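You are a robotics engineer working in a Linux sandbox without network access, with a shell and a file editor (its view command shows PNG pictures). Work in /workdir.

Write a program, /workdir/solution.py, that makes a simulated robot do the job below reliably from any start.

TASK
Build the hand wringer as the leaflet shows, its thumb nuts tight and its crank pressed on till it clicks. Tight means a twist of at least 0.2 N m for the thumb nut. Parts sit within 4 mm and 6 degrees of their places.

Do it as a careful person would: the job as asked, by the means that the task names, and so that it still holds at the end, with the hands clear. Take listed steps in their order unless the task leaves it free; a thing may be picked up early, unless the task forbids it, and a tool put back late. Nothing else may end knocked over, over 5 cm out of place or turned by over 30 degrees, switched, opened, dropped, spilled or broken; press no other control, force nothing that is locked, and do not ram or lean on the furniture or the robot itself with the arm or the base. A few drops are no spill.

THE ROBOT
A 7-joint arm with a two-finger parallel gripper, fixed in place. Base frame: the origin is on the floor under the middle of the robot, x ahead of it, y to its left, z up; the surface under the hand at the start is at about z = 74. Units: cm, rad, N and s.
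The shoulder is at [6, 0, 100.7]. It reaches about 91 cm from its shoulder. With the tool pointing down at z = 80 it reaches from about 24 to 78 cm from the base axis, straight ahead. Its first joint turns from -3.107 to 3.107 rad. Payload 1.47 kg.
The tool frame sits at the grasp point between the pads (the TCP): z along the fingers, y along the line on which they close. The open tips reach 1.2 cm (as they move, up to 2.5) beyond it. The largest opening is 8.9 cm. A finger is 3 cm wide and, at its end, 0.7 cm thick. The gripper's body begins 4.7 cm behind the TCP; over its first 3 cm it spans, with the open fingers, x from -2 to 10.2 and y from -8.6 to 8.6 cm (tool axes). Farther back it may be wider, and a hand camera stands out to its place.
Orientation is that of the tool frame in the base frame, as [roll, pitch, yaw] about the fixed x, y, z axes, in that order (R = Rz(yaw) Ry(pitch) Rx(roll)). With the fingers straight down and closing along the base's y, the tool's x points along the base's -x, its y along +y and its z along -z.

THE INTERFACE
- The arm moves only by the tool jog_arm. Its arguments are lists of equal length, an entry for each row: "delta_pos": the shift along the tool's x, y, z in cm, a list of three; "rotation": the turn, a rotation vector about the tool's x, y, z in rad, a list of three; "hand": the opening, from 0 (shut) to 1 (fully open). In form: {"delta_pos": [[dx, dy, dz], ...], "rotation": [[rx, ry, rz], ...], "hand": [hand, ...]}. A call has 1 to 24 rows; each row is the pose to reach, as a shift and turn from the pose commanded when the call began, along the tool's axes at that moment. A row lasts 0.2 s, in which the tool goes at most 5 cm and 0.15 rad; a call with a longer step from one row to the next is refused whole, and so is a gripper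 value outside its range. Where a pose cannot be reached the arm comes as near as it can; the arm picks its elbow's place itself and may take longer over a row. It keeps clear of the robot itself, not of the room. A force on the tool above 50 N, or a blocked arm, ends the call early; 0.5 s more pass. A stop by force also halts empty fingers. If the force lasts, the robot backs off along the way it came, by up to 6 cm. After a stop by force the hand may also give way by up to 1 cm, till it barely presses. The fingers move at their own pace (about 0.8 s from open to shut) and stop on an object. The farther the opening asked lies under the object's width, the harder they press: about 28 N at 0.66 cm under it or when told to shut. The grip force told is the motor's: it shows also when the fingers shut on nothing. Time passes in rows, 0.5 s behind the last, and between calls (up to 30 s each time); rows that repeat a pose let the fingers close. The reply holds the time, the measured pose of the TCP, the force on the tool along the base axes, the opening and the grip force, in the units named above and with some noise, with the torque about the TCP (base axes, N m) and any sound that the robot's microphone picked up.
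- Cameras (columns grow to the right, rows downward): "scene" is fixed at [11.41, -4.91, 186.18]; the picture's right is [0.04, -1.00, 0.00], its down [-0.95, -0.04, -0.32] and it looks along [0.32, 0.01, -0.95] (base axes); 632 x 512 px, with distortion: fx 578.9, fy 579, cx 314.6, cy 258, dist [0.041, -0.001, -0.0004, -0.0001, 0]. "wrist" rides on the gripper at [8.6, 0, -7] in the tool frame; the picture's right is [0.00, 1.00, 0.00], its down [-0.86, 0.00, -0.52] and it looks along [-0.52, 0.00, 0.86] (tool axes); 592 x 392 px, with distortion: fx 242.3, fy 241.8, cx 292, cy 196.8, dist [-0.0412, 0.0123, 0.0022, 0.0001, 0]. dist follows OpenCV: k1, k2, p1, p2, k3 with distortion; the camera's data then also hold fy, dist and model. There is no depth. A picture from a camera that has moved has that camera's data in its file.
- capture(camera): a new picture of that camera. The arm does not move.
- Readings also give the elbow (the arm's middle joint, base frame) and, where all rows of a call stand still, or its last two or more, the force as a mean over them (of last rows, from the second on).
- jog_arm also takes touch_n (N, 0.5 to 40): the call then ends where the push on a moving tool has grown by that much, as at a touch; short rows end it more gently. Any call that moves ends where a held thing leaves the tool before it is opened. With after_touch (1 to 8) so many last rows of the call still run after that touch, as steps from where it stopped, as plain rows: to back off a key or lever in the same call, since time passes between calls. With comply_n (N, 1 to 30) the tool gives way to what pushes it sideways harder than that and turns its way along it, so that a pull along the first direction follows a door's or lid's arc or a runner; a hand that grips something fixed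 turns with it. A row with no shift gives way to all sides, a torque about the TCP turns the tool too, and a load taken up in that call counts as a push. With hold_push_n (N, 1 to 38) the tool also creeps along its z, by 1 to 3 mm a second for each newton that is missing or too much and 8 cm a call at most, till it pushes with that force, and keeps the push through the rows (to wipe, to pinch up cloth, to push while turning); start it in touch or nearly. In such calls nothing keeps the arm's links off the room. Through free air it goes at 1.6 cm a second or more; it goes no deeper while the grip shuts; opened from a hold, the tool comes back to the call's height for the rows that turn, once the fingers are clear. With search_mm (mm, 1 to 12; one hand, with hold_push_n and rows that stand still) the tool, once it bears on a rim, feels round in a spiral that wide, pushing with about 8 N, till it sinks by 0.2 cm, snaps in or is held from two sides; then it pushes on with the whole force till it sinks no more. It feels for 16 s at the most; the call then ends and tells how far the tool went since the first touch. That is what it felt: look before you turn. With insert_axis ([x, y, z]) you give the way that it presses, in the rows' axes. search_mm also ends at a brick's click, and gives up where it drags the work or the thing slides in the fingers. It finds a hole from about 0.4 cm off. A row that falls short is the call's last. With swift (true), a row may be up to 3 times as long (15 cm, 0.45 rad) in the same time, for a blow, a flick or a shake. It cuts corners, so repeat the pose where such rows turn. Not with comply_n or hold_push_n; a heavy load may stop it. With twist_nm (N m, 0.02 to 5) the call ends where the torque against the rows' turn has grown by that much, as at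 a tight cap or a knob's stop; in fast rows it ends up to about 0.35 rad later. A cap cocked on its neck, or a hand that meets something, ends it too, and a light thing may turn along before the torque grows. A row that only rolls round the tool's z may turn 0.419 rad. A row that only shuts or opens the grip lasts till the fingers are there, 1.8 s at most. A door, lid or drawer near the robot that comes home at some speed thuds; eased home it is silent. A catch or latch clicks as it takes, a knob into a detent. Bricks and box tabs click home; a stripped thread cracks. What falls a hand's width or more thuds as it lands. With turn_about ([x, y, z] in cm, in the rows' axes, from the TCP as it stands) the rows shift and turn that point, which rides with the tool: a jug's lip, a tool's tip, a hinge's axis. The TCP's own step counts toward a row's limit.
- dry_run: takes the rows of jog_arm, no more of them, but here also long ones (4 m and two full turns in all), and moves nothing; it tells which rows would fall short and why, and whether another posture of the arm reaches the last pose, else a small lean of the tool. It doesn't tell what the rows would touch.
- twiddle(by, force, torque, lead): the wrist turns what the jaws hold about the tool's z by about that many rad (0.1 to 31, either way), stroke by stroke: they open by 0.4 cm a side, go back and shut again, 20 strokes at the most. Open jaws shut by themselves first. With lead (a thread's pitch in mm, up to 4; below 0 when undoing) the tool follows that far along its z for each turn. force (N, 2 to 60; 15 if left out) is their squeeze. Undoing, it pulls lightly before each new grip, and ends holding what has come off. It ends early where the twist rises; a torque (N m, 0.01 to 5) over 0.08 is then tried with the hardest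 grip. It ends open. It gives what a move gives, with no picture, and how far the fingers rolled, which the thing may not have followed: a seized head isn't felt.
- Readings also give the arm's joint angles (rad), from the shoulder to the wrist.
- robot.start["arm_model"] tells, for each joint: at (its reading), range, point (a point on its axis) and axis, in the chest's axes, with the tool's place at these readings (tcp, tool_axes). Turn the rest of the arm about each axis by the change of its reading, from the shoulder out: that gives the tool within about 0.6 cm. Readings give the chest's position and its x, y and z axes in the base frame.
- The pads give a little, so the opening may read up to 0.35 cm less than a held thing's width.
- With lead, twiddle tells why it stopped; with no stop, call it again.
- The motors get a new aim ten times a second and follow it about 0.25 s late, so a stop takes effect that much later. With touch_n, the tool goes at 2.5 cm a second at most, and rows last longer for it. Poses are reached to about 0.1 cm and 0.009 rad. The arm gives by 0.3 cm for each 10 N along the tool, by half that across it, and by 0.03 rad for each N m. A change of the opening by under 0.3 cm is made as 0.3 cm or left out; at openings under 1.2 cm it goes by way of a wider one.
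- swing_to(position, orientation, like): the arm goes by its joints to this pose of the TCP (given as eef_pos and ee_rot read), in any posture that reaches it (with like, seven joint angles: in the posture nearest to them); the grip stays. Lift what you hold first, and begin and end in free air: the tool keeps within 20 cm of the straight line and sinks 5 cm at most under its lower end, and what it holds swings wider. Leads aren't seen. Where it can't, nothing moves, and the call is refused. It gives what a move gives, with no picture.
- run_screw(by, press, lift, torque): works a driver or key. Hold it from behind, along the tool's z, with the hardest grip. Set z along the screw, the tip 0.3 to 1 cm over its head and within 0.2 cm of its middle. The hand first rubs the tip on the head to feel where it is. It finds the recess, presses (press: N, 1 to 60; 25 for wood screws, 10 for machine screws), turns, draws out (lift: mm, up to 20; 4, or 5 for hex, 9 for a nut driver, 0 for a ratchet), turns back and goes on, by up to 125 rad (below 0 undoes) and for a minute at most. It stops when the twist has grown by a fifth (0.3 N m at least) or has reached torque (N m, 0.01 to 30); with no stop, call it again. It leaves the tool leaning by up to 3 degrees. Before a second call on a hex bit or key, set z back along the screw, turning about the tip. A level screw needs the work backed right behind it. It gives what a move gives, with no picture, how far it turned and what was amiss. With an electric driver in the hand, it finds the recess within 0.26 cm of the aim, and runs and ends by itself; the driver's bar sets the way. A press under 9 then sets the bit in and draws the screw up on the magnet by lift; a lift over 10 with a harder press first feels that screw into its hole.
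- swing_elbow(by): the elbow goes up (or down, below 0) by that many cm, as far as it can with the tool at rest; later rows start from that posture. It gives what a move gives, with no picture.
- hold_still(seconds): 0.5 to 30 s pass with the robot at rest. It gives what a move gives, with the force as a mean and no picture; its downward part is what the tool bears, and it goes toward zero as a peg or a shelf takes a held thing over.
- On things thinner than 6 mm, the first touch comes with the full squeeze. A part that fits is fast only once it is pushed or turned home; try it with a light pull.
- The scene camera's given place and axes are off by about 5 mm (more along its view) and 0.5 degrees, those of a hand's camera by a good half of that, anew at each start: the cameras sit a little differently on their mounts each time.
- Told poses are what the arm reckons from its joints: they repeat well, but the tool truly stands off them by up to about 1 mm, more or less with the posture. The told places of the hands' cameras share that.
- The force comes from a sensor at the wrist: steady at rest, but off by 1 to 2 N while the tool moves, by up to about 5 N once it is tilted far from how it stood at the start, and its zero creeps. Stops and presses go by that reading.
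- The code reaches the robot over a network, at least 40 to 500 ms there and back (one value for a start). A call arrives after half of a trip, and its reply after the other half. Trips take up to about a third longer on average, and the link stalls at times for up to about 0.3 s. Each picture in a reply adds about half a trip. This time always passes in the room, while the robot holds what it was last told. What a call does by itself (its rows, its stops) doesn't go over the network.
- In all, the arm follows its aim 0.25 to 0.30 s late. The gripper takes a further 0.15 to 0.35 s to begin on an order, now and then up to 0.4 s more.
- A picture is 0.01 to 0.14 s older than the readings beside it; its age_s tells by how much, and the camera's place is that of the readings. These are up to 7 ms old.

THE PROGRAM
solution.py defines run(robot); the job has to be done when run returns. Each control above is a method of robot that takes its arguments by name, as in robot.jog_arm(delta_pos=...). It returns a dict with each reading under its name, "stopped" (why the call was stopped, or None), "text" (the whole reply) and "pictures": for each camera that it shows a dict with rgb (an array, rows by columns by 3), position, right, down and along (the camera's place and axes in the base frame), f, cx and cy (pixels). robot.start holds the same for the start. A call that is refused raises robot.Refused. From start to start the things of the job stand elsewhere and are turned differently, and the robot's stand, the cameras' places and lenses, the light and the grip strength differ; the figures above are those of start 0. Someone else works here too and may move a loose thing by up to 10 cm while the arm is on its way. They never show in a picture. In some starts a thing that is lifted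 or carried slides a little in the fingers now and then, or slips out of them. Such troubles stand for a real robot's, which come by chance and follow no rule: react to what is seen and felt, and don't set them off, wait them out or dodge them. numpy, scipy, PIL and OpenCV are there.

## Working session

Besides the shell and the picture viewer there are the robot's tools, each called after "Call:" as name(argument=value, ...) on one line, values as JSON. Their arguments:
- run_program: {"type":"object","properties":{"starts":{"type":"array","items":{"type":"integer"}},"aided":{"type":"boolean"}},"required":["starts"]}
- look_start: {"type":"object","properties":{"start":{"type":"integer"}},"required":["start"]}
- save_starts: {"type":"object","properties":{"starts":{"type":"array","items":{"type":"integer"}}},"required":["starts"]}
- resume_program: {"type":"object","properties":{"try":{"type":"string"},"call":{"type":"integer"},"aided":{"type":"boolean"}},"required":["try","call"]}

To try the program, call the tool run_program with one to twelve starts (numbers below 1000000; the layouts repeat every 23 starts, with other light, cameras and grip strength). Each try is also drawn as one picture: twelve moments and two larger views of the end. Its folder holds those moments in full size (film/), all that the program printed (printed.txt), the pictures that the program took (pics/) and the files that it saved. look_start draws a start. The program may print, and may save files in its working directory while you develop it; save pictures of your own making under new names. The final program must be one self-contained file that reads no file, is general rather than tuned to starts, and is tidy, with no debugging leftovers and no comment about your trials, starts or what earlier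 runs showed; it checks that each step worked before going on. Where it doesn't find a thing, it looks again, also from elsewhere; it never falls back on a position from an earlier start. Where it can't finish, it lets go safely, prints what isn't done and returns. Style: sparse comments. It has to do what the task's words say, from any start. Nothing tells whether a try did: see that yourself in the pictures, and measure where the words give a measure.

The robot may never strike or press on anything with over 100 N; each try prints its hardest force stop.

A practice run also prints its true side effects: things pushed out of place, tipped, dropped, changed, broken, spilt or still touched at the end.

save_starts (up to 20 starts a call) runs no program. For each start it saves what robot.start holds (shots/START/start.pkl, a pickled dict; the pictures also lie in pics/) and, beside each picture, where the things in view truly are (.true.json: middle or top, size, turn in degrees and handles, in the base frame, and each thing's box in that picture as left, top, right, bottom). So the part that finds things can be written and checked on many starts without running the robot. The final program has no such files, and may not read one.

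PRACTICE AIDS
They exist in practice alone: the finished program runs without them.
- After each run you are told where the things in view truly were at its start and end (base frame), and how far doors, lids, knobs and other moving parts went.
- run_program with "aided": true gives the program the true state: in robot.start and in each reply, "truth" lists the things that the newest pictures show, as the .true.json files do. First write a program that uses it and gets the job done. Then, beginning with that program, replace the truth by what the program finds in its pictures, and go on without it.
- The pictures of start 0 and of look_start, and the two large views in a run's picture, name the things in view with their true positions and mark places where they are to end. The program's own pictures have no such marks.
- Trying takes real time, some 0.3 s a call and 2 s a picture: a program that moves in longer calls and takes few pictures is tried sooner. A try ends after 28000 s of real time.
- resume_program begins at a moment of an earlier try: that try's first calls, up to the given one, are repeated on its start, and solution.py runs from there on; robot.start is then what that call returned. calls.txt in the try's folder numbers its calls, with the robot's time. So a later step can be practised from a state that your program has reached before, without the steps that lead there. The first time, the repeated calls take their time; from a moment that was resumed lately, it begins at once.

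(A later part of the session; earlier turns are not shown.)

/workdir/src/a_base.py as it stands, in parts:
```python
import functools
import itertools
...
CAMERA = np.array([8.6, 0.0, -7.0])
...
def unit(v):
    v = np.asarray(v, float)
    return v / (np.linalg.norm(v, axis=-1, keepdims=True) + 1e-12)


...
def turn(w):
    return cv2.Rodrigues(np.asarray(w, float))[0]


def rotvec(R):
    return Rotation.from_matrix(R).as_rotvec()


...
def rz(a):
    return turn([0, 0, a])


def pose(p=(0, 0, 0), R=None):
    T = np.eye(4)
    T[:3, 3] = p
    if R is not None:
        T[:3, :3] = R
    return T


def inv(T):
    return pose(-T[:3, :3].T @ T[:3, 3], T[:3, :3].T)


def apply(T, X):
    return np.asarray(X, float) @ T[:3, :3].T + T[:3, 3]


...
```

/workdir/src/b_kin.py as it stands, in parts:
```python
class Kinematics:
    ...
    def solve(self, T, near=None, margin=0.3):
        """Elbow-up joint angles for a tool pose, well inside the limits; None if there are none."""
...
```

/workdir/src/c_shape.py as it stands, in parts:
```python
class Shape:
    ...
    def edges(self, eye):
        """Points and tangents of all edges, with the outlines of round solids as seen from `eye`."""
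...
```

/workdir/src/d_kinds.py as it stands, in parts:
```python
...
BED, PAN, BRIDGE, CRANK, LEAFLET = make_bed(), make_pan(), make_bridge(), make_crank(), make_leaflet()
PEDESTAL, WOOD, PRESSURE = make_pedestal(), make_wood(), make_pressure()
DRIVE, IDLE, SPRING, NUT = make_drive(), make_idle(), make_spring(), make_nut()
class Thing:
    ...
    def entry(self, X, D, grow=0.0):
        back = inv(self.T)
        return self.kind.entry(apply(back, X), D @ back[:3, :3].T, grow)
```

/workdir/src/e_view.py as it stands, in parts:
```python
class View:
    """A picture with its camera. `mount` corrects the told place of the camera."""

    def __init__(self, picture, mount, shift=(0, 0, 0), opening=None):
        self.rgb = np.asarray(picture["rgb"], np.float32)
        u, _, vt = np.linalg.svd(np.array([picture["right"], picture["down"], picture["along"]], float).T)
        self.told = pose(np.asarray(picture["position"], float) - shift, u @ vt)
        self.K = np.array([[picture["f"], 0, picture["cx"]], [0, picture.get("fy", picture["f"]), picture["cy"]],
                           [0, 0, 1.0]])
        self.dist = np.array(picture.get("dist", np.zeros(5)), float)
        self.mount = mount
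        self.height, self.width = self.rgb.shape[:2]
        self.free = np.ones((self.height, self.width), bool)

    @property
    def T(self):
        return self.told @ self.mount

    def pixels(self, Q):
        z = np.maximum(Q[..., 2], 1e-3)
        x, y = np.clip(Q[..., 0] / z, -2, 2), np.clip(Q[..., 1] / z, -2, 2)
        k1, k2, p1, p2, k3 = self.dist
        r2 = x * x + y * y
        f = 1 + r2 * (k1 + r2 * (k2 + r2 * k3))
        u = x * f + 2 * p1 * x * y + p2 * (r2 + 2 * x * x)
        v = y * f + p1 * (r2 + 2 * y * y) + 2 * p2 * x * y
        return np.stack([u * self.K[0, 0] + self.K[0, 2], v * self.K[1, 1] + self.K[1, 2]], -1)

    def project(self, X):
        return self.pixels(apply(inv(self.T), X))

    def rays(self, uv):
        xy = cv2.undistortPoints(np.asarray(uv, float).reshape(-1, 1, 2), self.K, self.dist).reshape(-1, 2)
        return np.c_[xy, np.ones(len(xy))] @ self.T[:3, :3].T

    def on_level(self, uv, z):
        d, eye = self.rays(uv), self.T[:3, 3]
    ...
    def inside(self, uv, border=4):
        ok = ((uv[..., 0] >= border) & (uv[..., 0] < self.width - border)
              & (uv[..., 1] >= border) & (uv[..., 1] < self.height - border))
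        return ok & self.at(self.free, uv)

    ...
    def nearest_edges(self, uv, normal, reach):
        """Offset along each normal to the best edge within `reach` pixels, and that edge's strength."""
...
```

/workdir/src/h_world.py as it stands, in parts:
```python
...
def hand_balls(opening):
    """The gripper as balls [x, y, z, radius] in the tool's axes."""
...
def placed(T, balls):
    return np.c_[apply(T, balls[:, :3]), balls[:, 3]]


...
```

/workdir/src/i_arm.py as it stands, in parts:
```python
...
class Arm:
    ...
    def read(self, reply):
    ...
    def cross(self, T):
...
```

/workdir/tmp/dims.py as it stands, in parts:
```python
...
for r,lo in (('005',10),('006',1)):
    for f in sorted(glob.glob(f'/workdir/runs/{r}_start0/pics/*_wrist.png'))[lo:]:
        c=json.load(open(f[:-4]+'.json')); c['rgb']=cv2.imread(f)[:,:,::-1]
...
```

Call:
run_program(starts=[93,95,96,97,99,100,101,103,104,107,109,113], aided=true)

```text
start 93: the program ran to its end; ended at 70 s after 44 calls; force stops 0; side effects: none; picture: runs/016_start93/film.png
truly, at the start (base frame, cm): wringer bed middle [29.7, 38.8, 82.5], turned 122.0 degrees; drip pan middle [9.6, 70.7, 75.7], turned 42.0 degrees; pedestal block middle [45.1, 18.5, 77.4], turned 43.0 degrees; wooden block middle [49.0, 22.4, 76.9], turned 43.0 degrees; pressure block middle [76.6, 17.6, 76.3], turned -167.0 degrees; pedestal block middle [53.9, 9.8, 77.4], turned 47.0 degrees; wooden block middle [57.8, 13.7, 76.9], turned 47.0 degrees; pressure block middle [61.7, 17.5, 76.7], turned 47.0 degrees; drive roller middle [18.9, 60.7, 76.9], turned -48.0 degrees; idle roller middle [14.1, 65.8, 76.9], turned -48.0 degrees; wringer bridge middle [4.3, 76.6, 76.2], turned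 42.0 degrees; pressure spring middle [53.9, 40.0, 75.2], turned 125.0 degrees; pressure spring middle [57.1, 23.5, 76.1], turned -168.0 degrees; pressure spring middle [74.5, 27.9, 76.1], turned 86.0 degrees; pressure spring middle [72.8, 25.1, 76.1], turned -142.0 degrees; thumb nut middle [58.5, 35.9, 75.7], turned -45.0 degrees
truly, at the end (base frame, cm): wringer bed middle [29.7, 38.8, 82.5], turned 122.0 degrees; drip pan middle [9.6, 70.7, 75.7], turned 42.0 degrees; pedestal block middle [45.1, 18.5, 77.4], turned 43.0 degrees; wooden block middle [49.0, 22.4, 76.9], turned 43.0 degrees; pressure block middle [76.6, 17.6, 76.3], turned -167.0 degrees; pedestal block middle [53.9, 9.8, 77.4], turned 47.0 degrees; wooden block middle [57.8, 13.7, 76.9], turned 47.0 degrees; pressure block middle [61.7, 17.5, 76.7], turned 47.0 degrees; drive roller middle [18.9, 60.7, 76.9], turned -48.0 degrees; idle roller middle [14.1, 65.8, 76.9], turned -48.0 degrees; wringer bridge middle [4.3, 76.6, 76.2], turned 42.0 degrees; pressure spring middle [53.9, 40.0, 75.2], turned 125.0 degrees; pressure spring middle [57.1, 23.5, 76.1], turned -168.0 degrees; pressure spring middle [74.5, 27.9, 76.1], turned 86.0 degrees; pressure spring middle [72.8, 25.1, 76.1], turned -142.0 degrees; thumb nut middle [58.5, 35.9, 75.7], turned -45.0 degrees
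22 16 69.9

start 95: the program ran to its end; ended at 70 s after 47 calls; force stops 0; side effects: none; picture: runs/016_start95/film.png
truly, at the start (base frame, cm): wringer bed middle [48.2, 8.2, 82.5], turned -95.0 degrees; drip pan middle [47.0, 42.8, 75.7], turned -1.0 degrees; pedestal block middle [35.0, -18.8, 77.4], turned -2.0 degrees; wooden block middle [40.5, -18.8, 76.9], turned -2.0 degrees; pressure block middle [46.0, -18.8, 76.7], turned -2.0 degrees; pedestal block middle [33.6, -32.8, 77.4], turned 177.0 degrees; wooden block middle [40.5, -31.2, 76.9], turned 2.0 degrees; pressure block middle [46.0, -31.2, 76.7], turned 2.0 degrees; drive roller middle [46.9, 29.2, 76.9], turned -91.0 degrees; idle roller middle [46.9, 36.2, 76.9], turned -91.0 degrees; wringer bridge middle [47.1, 50.8, 76.2], turned -1.0 degrees; pressure spring middle [54.9, -15.4, 76.1], turned -61.0 degrees; pressure spring middle [49.6, -23.8, 76.1], turned 141.0 degrees; pressure spring middle [53.2, -31.6, 76.1], turned 109.0 degrees; pressure spring middle [39.9, -40.9, 75.2], turned 163.0 degrees; thumb nut middle [46.1, -11.1, 75.0], turned -151.0 degrees
truly, at the end (base frame, cm): wringer bed middle [48.2, 8.2, 82.5], turned -95.0 degrees; drip pan middle [47.0, 42.8, 75.7], turned -1.0 degrees; pedestal block middle [35.0, -18.8, 77.4], turned -2.0 degrees; wooden block middle [40.5, -18.8, 76.9], turned -2.0 degrees; pressure block middle [46.0, -18.8, 76.7], turned -2.0 degrees; pedestal block middle [33.6, -32.8, 77.4], turned 177.0 degrees; wooden block middle [40.5, -31.2, 76.9], turned 2.0 degrees; pressure block middle [46.0, -31.2, 76.7], turned 2.0 degrees; drive roller middle [46.9, 29.2, 76.9], turned -91.0 degrees; idle roller middle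 [46.9, 36.2, 76.9], turned -91.0 degrees; wringer bridge middle [47.1, 50.8, 76.2], turned -1.0 degrees; pressure spring middle [54.9, -15.4, 76.1], turned -61.0 degrees; pressure spring middle [49.6, -23.8, 76.1], turned 141.0 degrees; pressure spring middle [53.2, -31.6, 76.1], turned 109.0 degrees; pressure spring middle [39.9, -40.9, 75.2], turned 163.0 degrees; thumb nut middle [46.1, -11.1, 75.0], turned -151.0 degrees
only 1 [ 46.1 -11.1  75. ]
23 16 70.0

start 96: the program ran to its end; ended at 87 s after 50 calls; force stops 0; side effects: none; picture: runs/016_start96/film.png
truly, at the start (base frame, cm): wringer bed middle [26.9, 44.4, 82.5], turned 48.0 degrees; drip pan middle [4.6, 71.8, 75.7], turned 45.0 degrees; pedestal block middle [38.0, 18.5, 77.4], turned 43.0 degrees; wooden block middle [41.9, 22.4, 76.9], turned 43.0 degrees; pressure block middle [71.1, 19.4, 76.3], turned 28.0 degrees; pedestal block middle [46.8, 9.8, 77.4], turned 47.0 degrees; wooden block middle [50.7, 13.7, 76.9], turned 47.0 degrees; pressure block middle [54.6, 17.5, 76.7], turned 47.0 degrees; drive roller middle [14.3, 62.3, 76.9], turned -45.0 degrees; idle roller middle [9.2, 67.1, 76.9], turned -45.0 degrees; wringer bridge middle [-1.1, 77.4, 76.2], turned 45.0 degrees; pressure spring middle [30.7, 19.5, 75.2], turned -144.0 degrees; pressure spring middle [65.4, 28.2, 76.1], turned -40.0 degrees; pressure spring middle [48.2, 25.2, 76.1], turned -178.0 degrees; pressure spring middle [65.0, 18.5, 76.1], turned -179.0 degrees; thumb nut middle [48.8, 36.8, 75.7], turned 46.0 degrees
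truly, at the end (base frame, cm): wringer bed middle [26.9, 44.4, 82.5], turned 48.0 degrees; drip pan middle [4.6, 71.8, 75.7], turned 45.0 degrees; pedestal block middle [38.0, 18.5, 77.4], turned 43.0 degrees; wooden block middle [41.9, 22.4, 76.9], turned 43.0 degrees; pressure block middle [71.1, 19.4, 76.3], turned 28.0 degrees; pedestal block middle [46.8, 9.8, 77.4], turned 47.0 degrees; wooden block middle [50.7, 13.7, 76.9], turned 47.0 degrees; pressure block middle [54.6, 17.5, 76.7], turned 47.0 degrees; drive roller middle [14.3, 62.3, 76.9], turned -45.0 degrees; idle roller middle [9.2, 67.1, 76.9], turned -45.0 degrees; wringer bridge middle [-1.1, 77.4, 76.2], turned 45.0 degrees; pressure spring middle [30.7, 19.5, 75.2], turned -144.0 degrees; pressure spring middle [65.4, 28.2, 76.1], turned -40.0 degrees; pressure spring middle [48.2, 25.2, 76.1], turned -178.0 degrees; pressure spring middle [65.0, 18.5, 76.1], turned -179.0 degrees; thumb nut middle [48.8, 36.8, 75.7], turned 46.0 degrees
24 16 86.1

start 97: the program ran to its end; ended at 67 s after 52 calls; force stops 0; side effects: none; picture: runs/016_start97/film.png
truly, at the start (base frame, cm): wringer bed middle [36.5, 33.2, 82.5], turned -51.0 degrees; drip pan middle [15.6, 64.1, 75.7], turned 44.0 degrees; pedestal block middle [52.4, 8.3, 77.4], turned 153.0 degrees; wooden block middle [68.5, -2.9, 76.5], turned 103.0 degrees; pressure block middle [61.4, 19.0, 76.7], turned -145.0 degrees; pedestal block middle [61.0, 2.7, 77.4], turned 47.0 degrees; wooden block middle [64.8, 6.6, 76.9], turned 47.0 degrees; pressure block middle [68.7, 10.5, 76.7], turned 47.0 degrees; drive roller middle [25.1, 54.4, 76.9], turned -46.0 degrees; idle roller middle [20.2, 59.4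, 76.9], turned -46.0 degrees; wringer bridge middle [10.1, 69.9, 76.2], turned 44.0 degrees; pressure spring middle [56.3, 0.7, 75.2], turned 172.0 degrees; pressure spring middle [80.4, 20.2, 76.1], turned 145.0 degrees; pressure spring middle [70.8, 17.9, 76.1], turned 93.0 degrees; pressure spring middle [74.2, 12.8, 76.1], turned -45.0 degrees; thumb nut middle [63.3, 27.8, 75.7], turned 66.0 degrees
truly, at the end (base frame, cm): wringer bed middle [36.5, 33.2, 82.5], turned -51.0 degrees; drip pan middle [15.6, 64.1, 75.7], turned 44.0 degrees; pedestal block middle [52.4, 8.3, 77.4], turned 153.0 degrees; wooden block middle [68.5, -2.9, 76.5], turned 103.0 degrees; pressure block middle [61.4, 19.0, 76.7], turned -145.0 degrees; pedestal block middle [61.0, 2.7, 77.4], turned 47.0 degrees; wooden block middle [64.8, 6.6, 76.9], turned 47.0 degrees; pressure block middle [68.7, 10.5, 76.7], turned 47.0 degrees; drive roller middle [25.1, 54.4, 76.9], turned -46.0 degrees; idle roller middle [20.2, 59.4, 76.9], turned -46.0 degrees; wringer bridge middle [10.1, 69.9, 76.2], turned 44.0 degrees; pressure spring middle [56.3, 0.7, 75.2], turned 172.0 degrees; pressure spring middle [80.4, 20.2, 76.1], turned 145.0 degrees; pressure spring middle [70.8, 17.9, 76.1], turned 93.0 degrees; pressure spring middle [74.2, 12.8, 76.1], turned -45.0 degrees; thumb nut middle [63.3, 27.8, 75.7], turned 66.0 degrees
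26 16 66.9

start 99: the program ran to its end; ended at 85 s after 50 calls; force stops 0; side effects: none; picture: runs/016_start99/film.png
truly, at the start (base frame, cm): wringer bed middle [34.1, 46.0, 82.5], turned 126.0 degrees; drip pan middle [15.2, 75.3, 75.7], turned 45.0 degrees; pedestal block middle [48.6, 22.1, 77.4], turned 43.0 degrees; wooden block middle [52.5, 26.0, 76.9], turned 43.0 degrees; pressure block middle [69.1, 10.8, 76.3], turned 51.0 degrees; pedestal block middle [57.4, 13.3, 77.4], turned 47.0 degrees; wooden block middle [61.3, 17.2, 76.9], turned 47.0 degrees; pressure block middle [65.2, 21.1, 76.7], turned 47.0 degrees; drive roller middle [24.9, 65.8, 76.9], turned -45.0 degrees; idle roller middle [19.9, 70.6, 76.9], turned -45.0 degrees; wringer bridge middle [9.5, 81.0, 76.2], turned 45.0 degrees; pressure spring middle [54.3, 10.5, 75.2], turned -57.0 degrees; pressure spring middle [62.4, 31.6, 76.1], turned -45.0 degrees; pressure spring middle [65.8, 25.7, 76.1], turned 117.0 degrees; pressure spring middle [77.9, 27.2, 76.1], turned -111.0 degrees; thumb nut middle [42.6, 27.7, 74.8], turned -122.0 degrees
truly, at the end (base frame, cm): wringer bed middle [34.1, 46.0, 82.5], turned 126.0 degrees; drip pan middle [15.2, 75.3, 75.7], turned 45.0 degrees; pedestal block middle [48.6, 22.1, 77.4], turned 43.0 degrees; wooden block middle [52.5, 26.0, 76.9], turned 43.0 degrees; pressure block middle [69.1, 10.8, 76.3], turned 51.0 degrees; pedestal block middle [57.4, 13.3, 77.4], turned 47.0 degrees; wooden block middle [61.3, 17.2, 76.9], turned 47.0 degrees; pressure block middle [65.2, 21.1, 76.7], turned 47.0 degrees; drive roller middle [24.9, 65.8, 76.9], turned -45.0 degrees; idle roller middle [19.9,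 70.6, 76.9], turned -45.0 degrees; wringer bridge middle [9.5, 81.0, 76.2], turned 45.0 degrees; pressure spring middle [54.3, 10.5, 75.2], turned -57.0 degrees; pressure spring middle [62.4, 31.6, 76.1], turned -45.0 degrees; pressure spring middle [65.8, 25.7, 76.1], turned 117.0 degrees; pressure spring middle [77.9, 27.2, 76.1], turned -111.0 degrees; thumb nut middle [42.6, 27.7, 74.8], turned -122.0 degrees
24 16 84.3

start 100: the program ran to its end; ended at 87 s after 51 calls; force stops 0; side effects: none; picture: runs/016_start100/film.png
truly, at the start (base frame, cm): wringer bed middle [48.1, 8.8, 82.5], turned -158.0 degrees; drip pan middle [47.5, 42.5, 75.7], turned 0.0 degrees; pedestal block middle [33.1, -20.0, 77.4], turned 85.0 degrees; wooden block middle [40.5, -18.8, 76.9], turned -2.0 degrees; pressure block middle [52.7, -41.9, 75.8], turned 63.0 degrees; pedestal block middle [35.0, -31.2, 77.4], turned 2.0 degrees; wooden block middle [40.5, -31.2, 76.9], turned 2.0 degrees; pressure block middle [46.0, -31.2, 76.7], turned 2.0 degrees; drive roller middle [47.7, 28.9, 76.9], turned -90.0 degrees; idle roller middle [47.5, 35.9, 76.9], turned -90.0 degrees; wringer bridge middle [47.4, 50.5, 76.2], turned 0.0 degrees; pressure spring middle [51.8, -10.3, 74.7], turned 90.0 degrees; pressure spring middle [50.3, -32.5, 76.1], turned 64.0 degrees; pressure spring middle [44.7, -23.2, 76.1], turned -35.0 degrees; pressure spring middle [41.7, -37.8, 76.1], turned -129.0 degrees; thumb nut middle [35.8, -9.9, 75.3], turned 177.0 degrees
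truly, at the end (base frame, cm): wringer bed middle [48.1, 8.8, 82.5], turned -158.0 degrees; drip pan middle [47.5, 42.5, 75.7], turned 0.0 degrees; pedestal block middle [33.1, -20.0, 77.4], turned 85.0 degrees; wooden block middle [40.5, -18.8, 76.9], turned -2.0 degrees; pressure block middle [52.7, -41.9, 75.8], turned 63.0 degrees; pedestal block middle [35.0, -31.2, 77.4], turned 2.0 degrees; wooden block middle [40.5, -31.2, 76.9], turned 2.0 degrees; pressure block middle [46.0, -31.2, 76.7], turned 2.0 degrees; drive roller middle [47.7, 28.9, 76.9], turned -90.0 degrees; idle roller middle [47.5, 35.9, 76.9], turned -90.0 degrees; wringer bridge middle [47.4, 50.5, 76.2], turned 0.0 degrees; pressure spring middle [51.8, -10.3, 74.7], turned 90.0 degrees; pressure spring middle [50.3, -32.5, 76.1], turned 64.0 degrees; pressure spring middle [44.7, -23.2, 76.1], turned -35.0 degrees; pressure spring middle [41.7, -37.8, 76.1], turned -129.0 degrees; thumb nut middle [35.8, -9.9, 75.3], turned 177.0 degrees
24 16 86.0

start 101: the program ran to its end; ended at 78 s after 51 calls; force stops 0; side effects: none; picture: runs/016_start101/film.png
truly, at the start (base frame, cm): wringer bed middle [49.0, 12.0, 82.5], turned 158.0 degrees; drip pan middle [49.0, 47.5, 75.7], turned 0.0 degrees; pedestal block middle [35.0, -13.8, 77.4], turned -2.0 degrees; wooden block middle [38.6, -36.9, 76.5], turned 1.0 degrees; pressure block middle [46.0, -13.8, 76.7], turned -2.0 degrees; pedestal block middle [35.0, -26.2, 77.4], turned 2.0 degrees; wooden block middle [40.5, -26.2, 76.9], turned 2.0 degrees; pressure block middle [46.0, -26.2, 76.7], turned 2.0 degrees; drive roller middle [49.2, 33.9, 76.9], turned -90.0 degrees; idle roller middle [49.0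, 40.9, 76.9], turned -90.0 degrees; wringer bridge middle [49.0, 55.5, 76.2], turned 0.0 degrees; pressure spring middle [30.0, -25.5, 75.2], turned 157.0 degrees; pressure spring middle [51.9, -19.3, 76.1], turned -125.0 degrees; pressure spring middle [49.7, -26.0, 76.1], turned 2.0 degrees; pressure spring middle [53.3, -32.9, 76.1], turned -103.0 degrees; thumb nut middle [52.4, -7.6, 75.7], turned -140.0 degrees
truly, at the end (base frame, cm): wringer bed middle [49.0, 12.0, 82.5], turned 158.0 degrees; drip pan middle [49.0, 47.5, 75.7], turned 0.0 degrees; pedestal block middle [35.0, -13.8, 77.4], turned -2.0 degrees; wooden block middle [38.6, -36.9, 76.5], turned 1.0 degrees; pressure block middle [46.0, -13.8, 76.7], turned -2.0 degrees; pedestal block middle [35.0, -26.2, 77.4], turned 2.0 degrees; drive roller middle [49.2, 33.9, 76.9], turned -90.0 degrees; idle roller middle [49.0, 40.9, 76.9], turned -90.0 degrees; wringer bridge middle [49.0, 55.5, 76.2], turned 0.0 degrees; thumb nut middle [58.5, -31.4, 75.7], turned 112.0 degrees; roller board middle [49.0, 45.5, 74.6], turned -90.0 degrees; wringer leaflet middle [77.0, 13.0, 87.3], turned -90.0 degrees
24 19 77.6

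start 103: the program ran to its end; ended at 90 s after 62 calls; force stops 0; side effects: none; picture: runs/016_start103/film.png
truly, at the start (base frame, cm): wringer bed middle [41.7, 7.1, 82.5], turned 0.0 degrees; drip pan middle [48.1, 51.8, 75.7], turned 1.0 degrees; pedestal block middle [35.0, -8.8, 77.4], turned -2.0 degrees; wooden block middle [40.5, -8.8, 76.9], turned -2.0 degrees; pressure block middle [39.3, -31.3, 75.8], turned -87.0 degrees; pedestal block middle [33.8, -20.8, 77.4], turned -110.0 degrees; wooden block middle [40.5, -21.2, 76.9], turned 2.0 degrees; pressure block middle [46.0, -21.2, 76.7], turned 2.0 degrees; drive roller middle [48.5, 38.2, 76.9], turned -89.0 degrees; idle roller middle [48.2, 45.2, 76.9], turned -89.0 degrees; wringer bridge middle [47.9, 59.8, 76.2], turned 1.0 degrees; pressure spring middle [46.0, -3.7, 76.1], turned 116.0 degrees; pressure spring middle [51.0, -21.4, 76.1], turned -158.0 degrees; pressure spring middle [47.1, -14.2, 76.1], turned 168.0 degrees; pressure spring middle [57.1, -32.0, 75.2], turned 5.0 degrees; thumb nut middle [55.4, -4.0, 75.7], turned -134.0 degrees
truly, at the end (base frame, cm): wringer bed middle [41.7, 7.1, 82.5], turned 0.0 degrees; drip pan middle [48.1, 51.8, 75.7], turned 1.0 degrees; pedestal block middle [35.0, -8.8, 77.4], turned -2.0 degrees; wooden block middle [40.5, -8.8, 76.9], turned -2.0 degrees; pedestal block middle [33.8, -20.8, 77.4], turned -110.0 degrees; wooden block middle [40.5, -21.2, 76.9], turned 2.0 degrees; pressure block middle [46.0, -21.2, 76.7], turned 2.0 degrees; drive roller middle [48.5, 38.2, 76.9], turned -89.0 degrees; idle roller middle [48.2, 45.2, 76.9], turned -89.0 degrees; wringer bridge middle [47.9, 59.8, 76.2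], turned 1.0 degrees; pressure spring middle [46.0, -3.7, 76.1], turned 116.0 degrees; pressure spring middle [51.0, -21.4, 76.1], turned -158.0 degrees; pressure spring middle [47.1, -14.2, 76.1], turned 168.0 degrees; pressure spring middle [57.1, -32.0, 75.2], turned 5.0 degrees; thumb nut middle [55.4, -4.0, 75.7], turned -134.0 degrees; thumb nut middle [52.1, -13.4, 75.7], turned -48.0 degrees
26 16 89.8

start 104: the program ran to its end; ended at 73 s after 54 calls; force stops 0; side effects: none; picture: runs/016_start104/film.png
truly, at the start (base frame, cm): wringer bed middle [39.4, 46.8, 82.5], turned -132.0 degrees; drip pan middle [13.4, 74.7, 75.7], turned 47.0 degrees; pedestal block middle [48.6, 22.1, 77.4], turned 43.0 degrees; wooden block middle [65.1, 7.7, 76.6], turned -5.0 degrees; pressure block middle [56.4, 29.9, 76.7], turned 43.0 degrees; pedestal block middle [57.4, 13.3, 77.4], turned 47.0 degrees; wooden block middle [61.3, 17.2, 76.9], turned 47.0 degrees; pressure block middle [65.2, 19.2, 76.7], turned 47.0 degrees; drive roller middle [23.5, 65.6, 76.9], turned -43.0 degrees; idle roller middle [18.2, 70.2, 76.9], turned -43.0 degrees; wringer bridge middle [7.5, 80.2, 76.2], turned 47.0 degrees; pressure spring middle [51.9, 12.5, 74.7], turned 140.0 degrees; pressure spring middle [57.9, 22.9, 76.1], turned 138.0 degrees; pressure spring middle [66.1, 29.9, 76.1], turned -56.0 degrees; pressure spring middle [81.1, 23.1, 75.2], turned -7.0 degrees; thumb nut middle [42.1, 27.8, 74.8], turned 173.0 degrees
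truly, at the end (base frame, cm): wringer bed middle [39.4, 46.8, 82.5], turned -132.0 degrees; drip pan middle [13.4, 74.7, 75.7], turned 47.0 degrees; pedestal block middle [48.6, 22.1, 77.4], turned 43.0 degrees; wooden block middle [65.1, 7.7, 76.6], turned -5.0 degrees; pressure block middle [56.4, 29.9, 76.7], turned 43.0 degrees; pedestal block middle [57.4, 13.3, 77.4], turned 47.0 degrees; wooden block middle [61.3, 17.2, 76.9], turned 47.0 degrees; pressure block middle [65.2, 19.2, 76.7], turned 47.0 degrees; drive roller middle [23.5, 65.6, 76.9], turned -43.0 degrees; idle roller middle [18.2, 70.2, 76.9], turned -43.0 degrees; wringer bridge middle [7.5, 80.2, 76.2], turned 47.0 degrees; pressure spring middle [51.9, 12.5, 74.7], turned 140.0 degrees; pressure spring middle [57.9, 22.9, 76.1], turned 138.0 degrees; pressure spring middle [66.1, 29.9, 76.1], turned -56.0 degrees; pressure spring middle [81.1, 23.1, 75.2], turned -7.0 degrees; thumb nut middle [42.1, 27.8, 74.8], turned 173.0 degrees
26 16 72.8

start 107: the program ran to its end; ended at 73 s after 54 calls; force stops 0; side effects: none; picture: runs/016_start107/film.png
truly, at the start (base frame, cm): wringer bed middle [47.5, -0.4, 82.5], turned 0.0 degrees; drip pan middle [46.8, 38.8, 75.7], turned -4.0 degrees; pedestal block middle [32.8, -26.3, 77.4], turned -138.0 degrees; wooden block middle [40.5, -23.8, 76.9], turned -2.0 degrees; pressure block middle [47.9, -46.7, 75.8], turned 83.0 degrees; pedestal block middle [35.0, -36.2, 77.4], turned 2.0 degrees; wooden block middle [40.5, -36.2, 76.9], turned 2.0 degrees; pressure block middle [46.0, -36.2, 76.7], turned 2.0 degrees; drive roller middle [46.1, 25.3, 76.9], turned -94.0 degrees; idle roller middle [46.4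, 32.3, 76.9], turned -94.0 degrees; wringer bridge middle [47.3, 46.8, 76.2], turned -4.0 degrees; pressure spring middle [45.6, -22.7, 76.1], turned 165.0 degrees; pressure spring middle [54.8, -27.5, 76.1], turned 173.0 degrees; pressure spring middle [58.2, -37.5, 76.1], turned 130.0 degrees; pressure spring middle [57.1, -45.8, 75.2], turned -155.0 degrees; thumb nut middle [53.8, -14.5, 74.8], turned 154.0 degrees
truly, at the end (base frame, cm): wringer bed middle [47.5, -0.4, 82.5], turned 0.0 degrees; drip pan middle [46.8, 38.8, 75.7], turned -4.0 degrees; pedestal block middle [32.8, -26.3, 77.4], turned -138.0 degrees; wooden block middle [40.5, -23.8, 76.9], turned -2.0 degrees; pressure block middle [47.9, -46.7, 75.8], turned 83.0 degrees; pedestal block middle [35.0, -36.2, 77.4], turned 2.0 degrees; wooden block middle [40.5, -36.2, 76.9], turned 2.0 degrees; pressure block middle [46.0, -36.2, 76.7], turned 2.0 degrees; drive roller middle [46.1, 25.3, 76.9], turned -94.0 degrees; idle roller middle [46.4, 32.3, 76.9], turned -94.0 degrees; wringer bridge middle [47.3, 46.8, 76.2], turned -4.0 degrees; pressure spring middle [45.6, -22.7, 76.1], turned 165.0 degrees; pressure spring middle [54.8, -27.5, 76.1], turned 173.0 degrees; pressure spring middle [58.2, -37.5, 76.1], turned 130.0 degrees; pressure spring middle [57.1, -45.8, 75.2], turned -155.0 degrees; thumb nut middle [53.8, -14.5, 74.8], turned 154.0 degrees
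26 16 73.3

start 109: the program ran to its end; ended at 70 s after 50 calls; force stops 0; side effects: none; picture: runs/016_start109/film.png
truly, at the start (base frame, cm): wringer bed middle [37.2, 37.9, 82.5], turned 56.0 degrees; drip pan middle [9.6, 63.6, 75.7], turned 42.0 degrees; pedestal block middle [45.1, 11.5, 77.4], turned 43.0 degrees; wooden block middle [49.0, 15.3, 76.9], turned 43.0 degrees; pressure block middle [52.9, 19.2, 76.7], turned 43.0 degrees; pedestal block middle [53.9, 2.7, 77.4], turned 47.0 degrees; wooden block middle [57.8, 6.6, 76.9], turned 47.0 degrees; pressure block middle [61.7, 10.5, 76.7], turned 47.0 degrees; drive roller middle [18.7, 53.5, 76.9], turned -48.0 degrees; idle roller middle [14.0, 58.7, 76.9], turned -48.0 degrees; wringer bridge middle [4.3, 69.6, 76.2], turned 42.0 degrees; pressure spring middle [43.4, 18.7, 76.1], turned 52.0 degrees; pressure spring middle [58.9, 21.0, 76.1], turned -45.0 degrees; pressure spring middle [63.0, 16.9, 76.1], turned -45.0 degrees; pressure spring middle [78.6, 14.8, 74.7], turned -121.0 degrees; thumb nut middle [55.1, 28.6, 75.7], turned -84.0 degrees
truly, at the end (base frame, cm): wringer bed middle [37.2, 37.9, 82.5], turned 56.0 degrees; drip pan middle [9.6, 63.6, 75.7], turned 42.0 degrees; pedestal block middle [45.1, 11.5, 77.4], turned 43.0 degrees; wooden block middle [49.0, 15.3, 76.9], turned 43.0 degrees; pressure block middle [52.9, 19.2, 76.7], turned 43.0 degrees; pedestal block middle [53.9, 2.7, 77.4], turned 47.0 degrees; wooden block middle [57.8, 6.6, 76.9], turned 47.0 degrees; pressure block middle [61.7, 10.5, 76.7], turned 47.0 degrees; drive roller middle [18.7, 53.5, 76.9], turned -48.0 degrees; idle roller middle [14.0, 58.7, 76.9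], turned -48.0 degrees; wringer bridge middle [4.3, 69.6, 76.2], turned 42.0 degrees; pressure spring middle [43.4, 18.7, 76.1], turned 52.0 degrees; pressure spring middle [58.9, 21.0, 76.1], turned -45.0 degrees; pressure spring middle [63.0, 16.9, 76.1], turned -45.0 degrees; pressure spring middle [78.6, 14.8, 74.7], turned -121.0 degrees; thumb nut middle [55.1, 28.6, 75.7], turned -84.0 degrees
24 16 69.5

start 113: the program ran to its end; ended at 81 s after 50 calls; force stops 0; side effects: none; picture: runs/016_start113/film.png
truly, at the start (base frame, cm): wringer bed middle [38.1, 38.1, 82.5], turned -134.0 degrees; drip pan middle [14.9, 67.2, 75.7], turned 43.0 degrees; pedestal block middle [48.6, 15.0, 77.4], turned 43.0 degrees; wooden block middle [53.5, 16.9, 76.9], turned -147.0 degrees; pressure block middle [56.4, 22.8, 76.7], turned 43.0 degrees; pedestal block middle [74.6, 21.2, 77.4], turned 155.0 degrees; wooden block middle [61.3, 10.1, 76.9], turned 47.0 degrees; pressure block middle [65.2, 14.0, 76.7], turned 47.0 degrees; drive roller middle [24.2, 57.3, 76.9], turned -47.0 degrees; idle roller middle [19.4, 62.3, 76.9], turned -47.0 degrees; wringer bridge middle [9.5, 73.1, 76.2], turned 43.0 degrees; pressure spring middle [54.9, 1.8, 75.2], turned 176.0 degrees; pressure spring middle [68.5, 16.3, 76.1], turned -87.0 degrees; pressure spring middle [63.4, 25.8, 76.1], turned 88.0 degrees; pressure spring middle [75.2, 10.5, 75.2], turned 90.0 degrees; thumb nut middle [52.6, 32.1, 74.8], turned 142.0 degrees
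truly, at the end (base frame, cm): wringer bed middle [38.1, 38.1, 82.5], turned -134.0 degrees; drip pan middle [14.9, 67.2, 75.7], turned 43.0 degrees; pedestal block middle [48.6, 15.0, 77.4], turned 43.0 degrees; wooden block middle [53.5, 16.9, 76.9], turned -147.0 degrees; pressure block middle [56.4, 22.8, 76.7], turned 43.0 degrees; pedestal block middle [74.6, 21.2, 77.4], turned 155.0 degrees; wooden block middle [61.3, 10.1, 76.9], turned 47.0 degrees; pressure block middle [65.2, 14.0, 76.7], turned 47.0 degrees; drive roller middle [24.2, 57.3, 76.9], turned -47.0 degrees; idle roller middle [19.4, 62.3, 76.9], turned -47.0 degrees; wringer bridge middle [9.5, 73.1, 76.2], turned 43.0 degrees; pressure spring middle [54.9, 1.8, 75.2], turned 176.0 degrees; pressure spring middle [68.5, 16.3, 76.1], turned -87.0 degrees; pressure spring middle [63.4, 25.8, 76.1], turned 88.0 degrees; pressure spring middle [75.2, 10.5, 75.2], turned 90.0 degrees; thumb nut middle [52.6, 32.1, 74.8], turned 142.0 degrees
24 16 80.3
```

```bash
cd /workdir; cat > src/f_fit.py <<'EOF'


def in_front(view, thing, others):
    """Those of the others that may hide some of the thing."""
    ray = thing.middle - view.eye
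    found = []
    for other in others:
        d = other.middle - view.eye
        f = np.clip(d @ ray / (ray @ ray), 0, 1)
        if other is not thing and np.linalg.norm(d - f * ray) < other.kind.radius + thing.kind.radius:
            found.append(other)
    return found


def match(view, thing, others, reach):
    """Pairs the thing's visible edge points with edges in the picture."""
    points, tangents = thing.kind.edges(apply(inv(thing.T), view.eye))
    X, tangents = apply(thing.T, points), tangents @ thing.T[:3, :3].T
    Q = apply(inv(view.T), X)
    keep = np.flatnonzero(view.inside(view.pixels(Q)) & (Q[:, 2] > 2))
    for other in [thing] + in_front(view, thing, others):
        if len(keep):
            keep = keep[other.entry(X[keep], view.eye - X[keep], -0.06 if other is thing else 0.0) > 1]
    if len(keep) < 6:
        return None
    X, Q = X[keep], Q[keep]
    uv = view.pixels(Q)
    normal = unit(view.project(X + 0.05 * tangents[keep]) - uv)[:, ::-1] * [1, -1]
    offset, strength = view.nearest_edges(uv, normal, reach)
    slope = np.c_[normal, -(normal * Q[:, :2]).sum(1) / Q[:, 2]] * (view.K[0, 0] / Q[:, 2:])
    weight = 4 * (strength / (strength + 25)) ** 2 / (1 + (offset / (0.35 * reach)) ** 2) ** 2
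    world_slope = slope @ view.T[:3, :3].T
    return Match(np.c_[world_slope, np.cross(X - thing.middle, world_slope)], -np.c_[slope, np.cross(Q, slope)],
                 offset, strength, weight)


Match = collections.namedtuple("Match", "by_thing by_camera offset strength weight")


def firmness(shift, tilt, height=None, spin=None):
    """How firmly a pose is kept, from the spreads that it may have."""
    return np.diag(1 / np.array([shift, shift, height or shift, tilt, tilt, spin or tilt]) ** 2)


def anchor(thing, home, firm):
    """Normal equations that draw a thing towards the pose `home`."""
    error = np.r_[apply(home, thing.kind.middle) - thing.middle, rotvec(home[:3, :3] @ thing.T[:3, :3].T)]
    A = firm.copy()
    if thing.kind.axis is not None:
        A[3:, 3:] += 1e7 * np.outer(thing.T[:3, thing.kind.axis], thing.T[:3, thing.kind.axis])
    return A, firm @ error


def nudge(thing, x):
    middle, R = thing.middle + x[:3], turn(x[3:]) @ thing.T[:3, :3]
    thing.T = pose(middle - R @ thing.kind.middle, R)


def refine(thing, views, others, firm, reaches=(4, 3, 2, 1.5, 1.5)):
    home = thing.T
    for reach in reaches:
        A, b = anchor(thing, home, firm)
        for view in views:
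            m = match(view, thing, others, reach)
            if m:
                A += m.by_thing.T @ (m.by_thing * m.weight[:, None])
                b += m.by_thing.T @ (m.weight * m.offset)
        nudge(thing, np.linalg.solve(A, b))


def calibrate(things, views, others, mount):
    """Fits the camera's place on the hand together with the poses of level things."""
    homes = [t.T for t in things]
    for reach in (5, 4, 3, 2, 2, 1.5, 1.5):
        A, b = np.zeros((6 + 6 * len(things),) * 2), np.zeros(6 + 6 * len(things))
        A[:6, :6] = firmness(0.5, 0.01)
        b[:6] = -A[:6, :6] @ np.r_[mount[:3, 3], rotvec(mount[:3, :3])]
        for i, (thing, home) in enumerate(zip(things, homes)):
            own = np.arange(6) + 6 + 6 * i
            both = np.r_[:6, own]
            A[np.ix_(own, own)], b[own] = anchor(thing, home, firmness(1.0, 1e-4, spin=0.1))
            for view in views:
                m = match(view, thing, others, reach)
                if m:
                    J = np.c_[m.by_camera, m.by_thing]
                    A[np.ix_(both, both)] += J.T @ (J * m.weight[:, None])
                    b[both] += J.T @ (m.weight * m.offset)
        x = np.linalg.solve(A, b).reshape(-1, 6)
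        mount[:] = mount @ pose(x[0, :3], turn(x[0, 3:]))
        for thing, step in zip(things, x[1:]):
            nudge(thing, step)
EOF
sed -i 's/^import functools/import collections\nimport functools/' src/a_base.py
python3 - <<'EOF'
p='/workdir/src/e_view.py'
s=open(p).read()
s=s.replace("def __init__(self, picture, mount, shift=(0, 0, 0), opening=None):","def __init__(self, picture, mount, shift):")
s=s.replace("""    def pixels(self, Q):""","""    @property
    def eye(self):
        return self.T[:3, 3]

    def hide(self, balls):
        \"\"\"Leaves out what lies behind these balls.\"\"\"
        Q = apply(inv(self.T), balls[:, :3])
        ahead = Q[:, 2] > 1.5
        Q, radii = Q[ahead], balls[ahead, 3]
        mask = np.ones(self.free.shape, np.uint8)
        for centre, radius in zip(self.pixels(Q), (radii + 0.08) * self.K[0, 0] / Q[:, 2] + 1):
            cv2.circle(mask, tuple(np.rint(centre).astype(int).tolist()), int(radius), 0, -1)
        self.free &= cv2.morphologyEx(mask, cv2.MORPH_OPEN, np.ones((9, 9), np.uint8)) > 0

    def pixels(self, Q):""")
open(p,'w').write(s)
EOF
cat > tmp/dev.py <<'EOF'
import glob,json,pickle,sys,re,time,os
MODS=sorted(glob.glob('/workdir/src/*.py'))
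for _m in MODS: exec(compile(open(_m).read(),_m,'exec'))
np.set_printoptions(precision=2,suppress=True,linewidth=170)
RUNS=sorted(glob.glob('/workdir/runs/01[56]_start*'),key=lambda d:int(d.split('start')[1]))
def rundir(n): return [d for d in RUNS if d.endswith('start%d'%n)][0]
def T_of(r): return pose(r['eef_pos'], Rotation.from_euler('xyz', r['ee_rot']).as_matrix())
def load(d):
    D=pickle.load(open(d+'/data.pkl','rb')); fs=sorted(glob.glob(d+'/pics/*_wrist.png'))[1:]
    shift=np.array(D['start']['wrist']['position'])-apply(T_of(D['start']),CAMERA); mount=np.eye(4); views=[]
    for r,f in zip(D['rec'],fs):
        v=View(dict(r['pic'],rgb=cv2.imread(f)[:,:,::-1]),mount,shift); v.tag=r['tag']; v.tool=r['T']
        b=hand_balls(round(r['w'],1)); v.hide(placed(r['T'],b[(b[:,0]<1.6)&(b[:,2]>-6.5)&(np.abs(b[:,1])>r['w']/2-.1)])); v.free[368:]=False
        views.append(v)
    return D,views,mount
NAMES={'wringer bed':BED,'drip pan':PAN,'pedestal block':PEDESTAL,'wooden block':WOOD,'pressure block':PRESSURE,'drive roller':DRIVE,'idle roller':IDLE,'wringer bridge':BRIDGE,'pressure spring':SPRING,'thumb nut':NUT}
def draw(v,things,sc=2,others=None):
    im=cv2.resize(v.rgb[:,:,::-1].astype(np.uint8),None,fx=sc,fy=sc,interpolation=cv2.INTER_CUBIC)
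    cs,_=cv2.findContours(cv2.resize(v.free.astype(np.uint8),None,fx=sc,fy=sc),cv2.RETR_LIST,cv2.CHAIN_APPROX_NONE); cv2.drawContours(im,cs,-1,(255,255,0),1)
    for t in things:
        p,_=t.kind.edges(apply(inv(t.T),v.eye)); X=apply(t.T,p); ok=apply(inv(v.T),X)[:,2]>2
        for o in things: ok&=o.entry(X,v.eye-X,-.06)>1
        for u in v.project(X[ok]): cv2.circle(im,tuple(int(x) for x in (u+.5)*sc-.5),1 if sc>2 else 0,(255,0,255) if t.kind.colours[0]!='red' else (255,255,0),-1)
    return im
EOF
cat > tmp/t1.py <<'EOF'
exec(open('/workdir/tmp/dev.py').read())
for d in RUNS:
    D,views,mount=load(d); things=[]
    for t in D['seen']:
        k=NAMES.get(t['name'])
        if k is None: continue
        R=rz(math.radians(t['yaw']))
        if k in(PEDESTAL,WOOD,PRESSURE): R=R
        if k in(DRIVE,IDLE): R=R@rz(math.pi/2)
        elif t['tilt']>3: continue
        things.append(Thing(k,pose(np.array(t['centre'])-R@k.middle,R)))
    t0=time.time(); big=[t for t in things if t.kind in(BED,)]
    calibrate(big,views[:8],things,mount); m1=mount.copy(); t1=time.time()
    big=[t for t in things if t.kind in(BED,PEDESTAL,WOOD,PRESSURE,PAN,BRIDGE)]
    calibrate(big,views,things,mount)
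    print(d[-9:],'%.1f'%(t1-t0),m1[:3,3],np.degrees(rotvec(m1[:3,:3])),'|',mount[:3,3],np.degrees(rotvec(mount[:3,:3])),'z',np.array([t.T[2,3] for t in big]))
    for t in things:
        if t not in big: refine(t,views,things,firmness(.3,.02))
    pickle.dump((mount,[(t.kind.name,t.T) for t in things]),open(d+'/fit.pkl','wb'))
    if d.endswith('94'): cv2.imwrite('/workdir/tmp/a.png',np.vstack([draw(views[i],things,3)[:1000] for i in (12,22)]))
EOF
python3 tmp/t1.py
```

```text
5_start92 0.2 [ 0.02  0.09 -0.46] [0.05 0.04 0.01] | [ 0.1   0.1  -0.66] [-0.   -0.11 -0.  ] z [73.81 74.81 74.76 74.79 74.77 74.75 74.8  74.75 74.82]
6_start93 0.2 [ 0.16 -0.13  0.15] [-0.24  0.15 -0.05] | [ 0.19 -0.11  0.13] [-0.2   0.09 -0.09] z [73.9  74.84 74.91 74.96 74.92 74.98 74.93 74.94]
5_start94 0.2 [-0.05  0.   -0.13] [-0.31  0.27 -0.31] | [-0.06  0.07 -0.25] [-0.21  0.27 -0.35] z [73.96 74.93 74.93 74.95 74.93 75.   74.97 74.98]
6_start95 0.2 [-0.23  0.02  0.01] [-0.31 -0.05 -0.03] | [-0.19  0.25 -0.38] [-0.21 -0.23 -0.04] z [73.92 75.02 74.94 74.94 74.92 74.93 74.97 74.93 74.96]
6_start96 0.2 [-0.3  -0.23 -0.19] [-0.    0.18 -0.08] | [-0.23 -0.19 -0.22] [ 0.09  0.06 -0.07] z [73.93 74.98 74.89 74.94 74.89 74.94 74.92 74.97]
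6_start97 0.1 [ 0.05 -0.11 -0.32] [-0.21  0.5   0.17] | [ 0.07 -0.09 -0.38] [-0.17  0.47  0.2 ] z [73.87 74.83 74.87 74.86 74.85 74.91 74.87 74.88]
6_start99 0.2 [-0.01 -0.07  0.19] [-0.38  0.1   0.03] | [-0.04  0.1   0.08] [-0.15  0.16  0.07] z [73.92 74.93 74.92 74.98 74.89 74.97 74.93 74.94]
_start100 0.2 [ 0.1  -0.31 -0.56] [-0.37 -0.13 -0.12] | [ 0.08 -0.26 -0.62] [-0.29 -0.16 -0.13] z [73.95 74.88 74.91 74.94 74.   74.89 74.93 74.9  74.91]
_start101 0.2 [ 0.22 -0.04  0.1 ] [-0.29  0.01  0.11] | [0.23 0.06 0.04] [-0.09  0.02  0.14] z [73.87 74.82 74.86 74.87 74.84 74.92 74.88 74.88]
_start103 0.2 [-0.05 -0.11 -0.54] [-0.2   0.05  0.11] | [-0.02 -0.04 -0.57] [-0.07 -0.02  0.11] z [73.94 74.84 74.9  74.95 74.03 74.9  74.96 74.93 74.94]
_start104 0.2 [ 0.28 -0.09  0.15] [-0.15  0.08 -0.19] | [ 0.28 -0.03 -0.04] [-0.15  0.1  -0.16] z [73.87 74.88 74.85 74.86 74.84 74.9  74.88 74.83]
_start107 0.2 [-0.05 -0.17  0.08] [-0.5  -0.14 -0.18] | [-0.25 -0.07 -0.07] [-0.53 -0.    0.06] z [73.77 74.68 75.   74.97 73.98 75.09 74.92 75.05 74.98]
_start109 0.2 [ 0.14  0.04 -0.33] [-0.42 -0.18  0.27] | [ 0.15  0.13 -0.43] [-0.29 -0.2   0.29] z [73.9  74.9  74.89 74.96 74.93 74.91 74.99 74.93 74.92]
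_start113 0.2 [-0.21  0.15 -0.02] [0.07 0.17 0.11] | [-0.24  0.19 -0.09] [0.1  0.19 0.11] z [73.97 74.91 74.92 74.99 74.96 74.97 75.   74.96 74.99]
```

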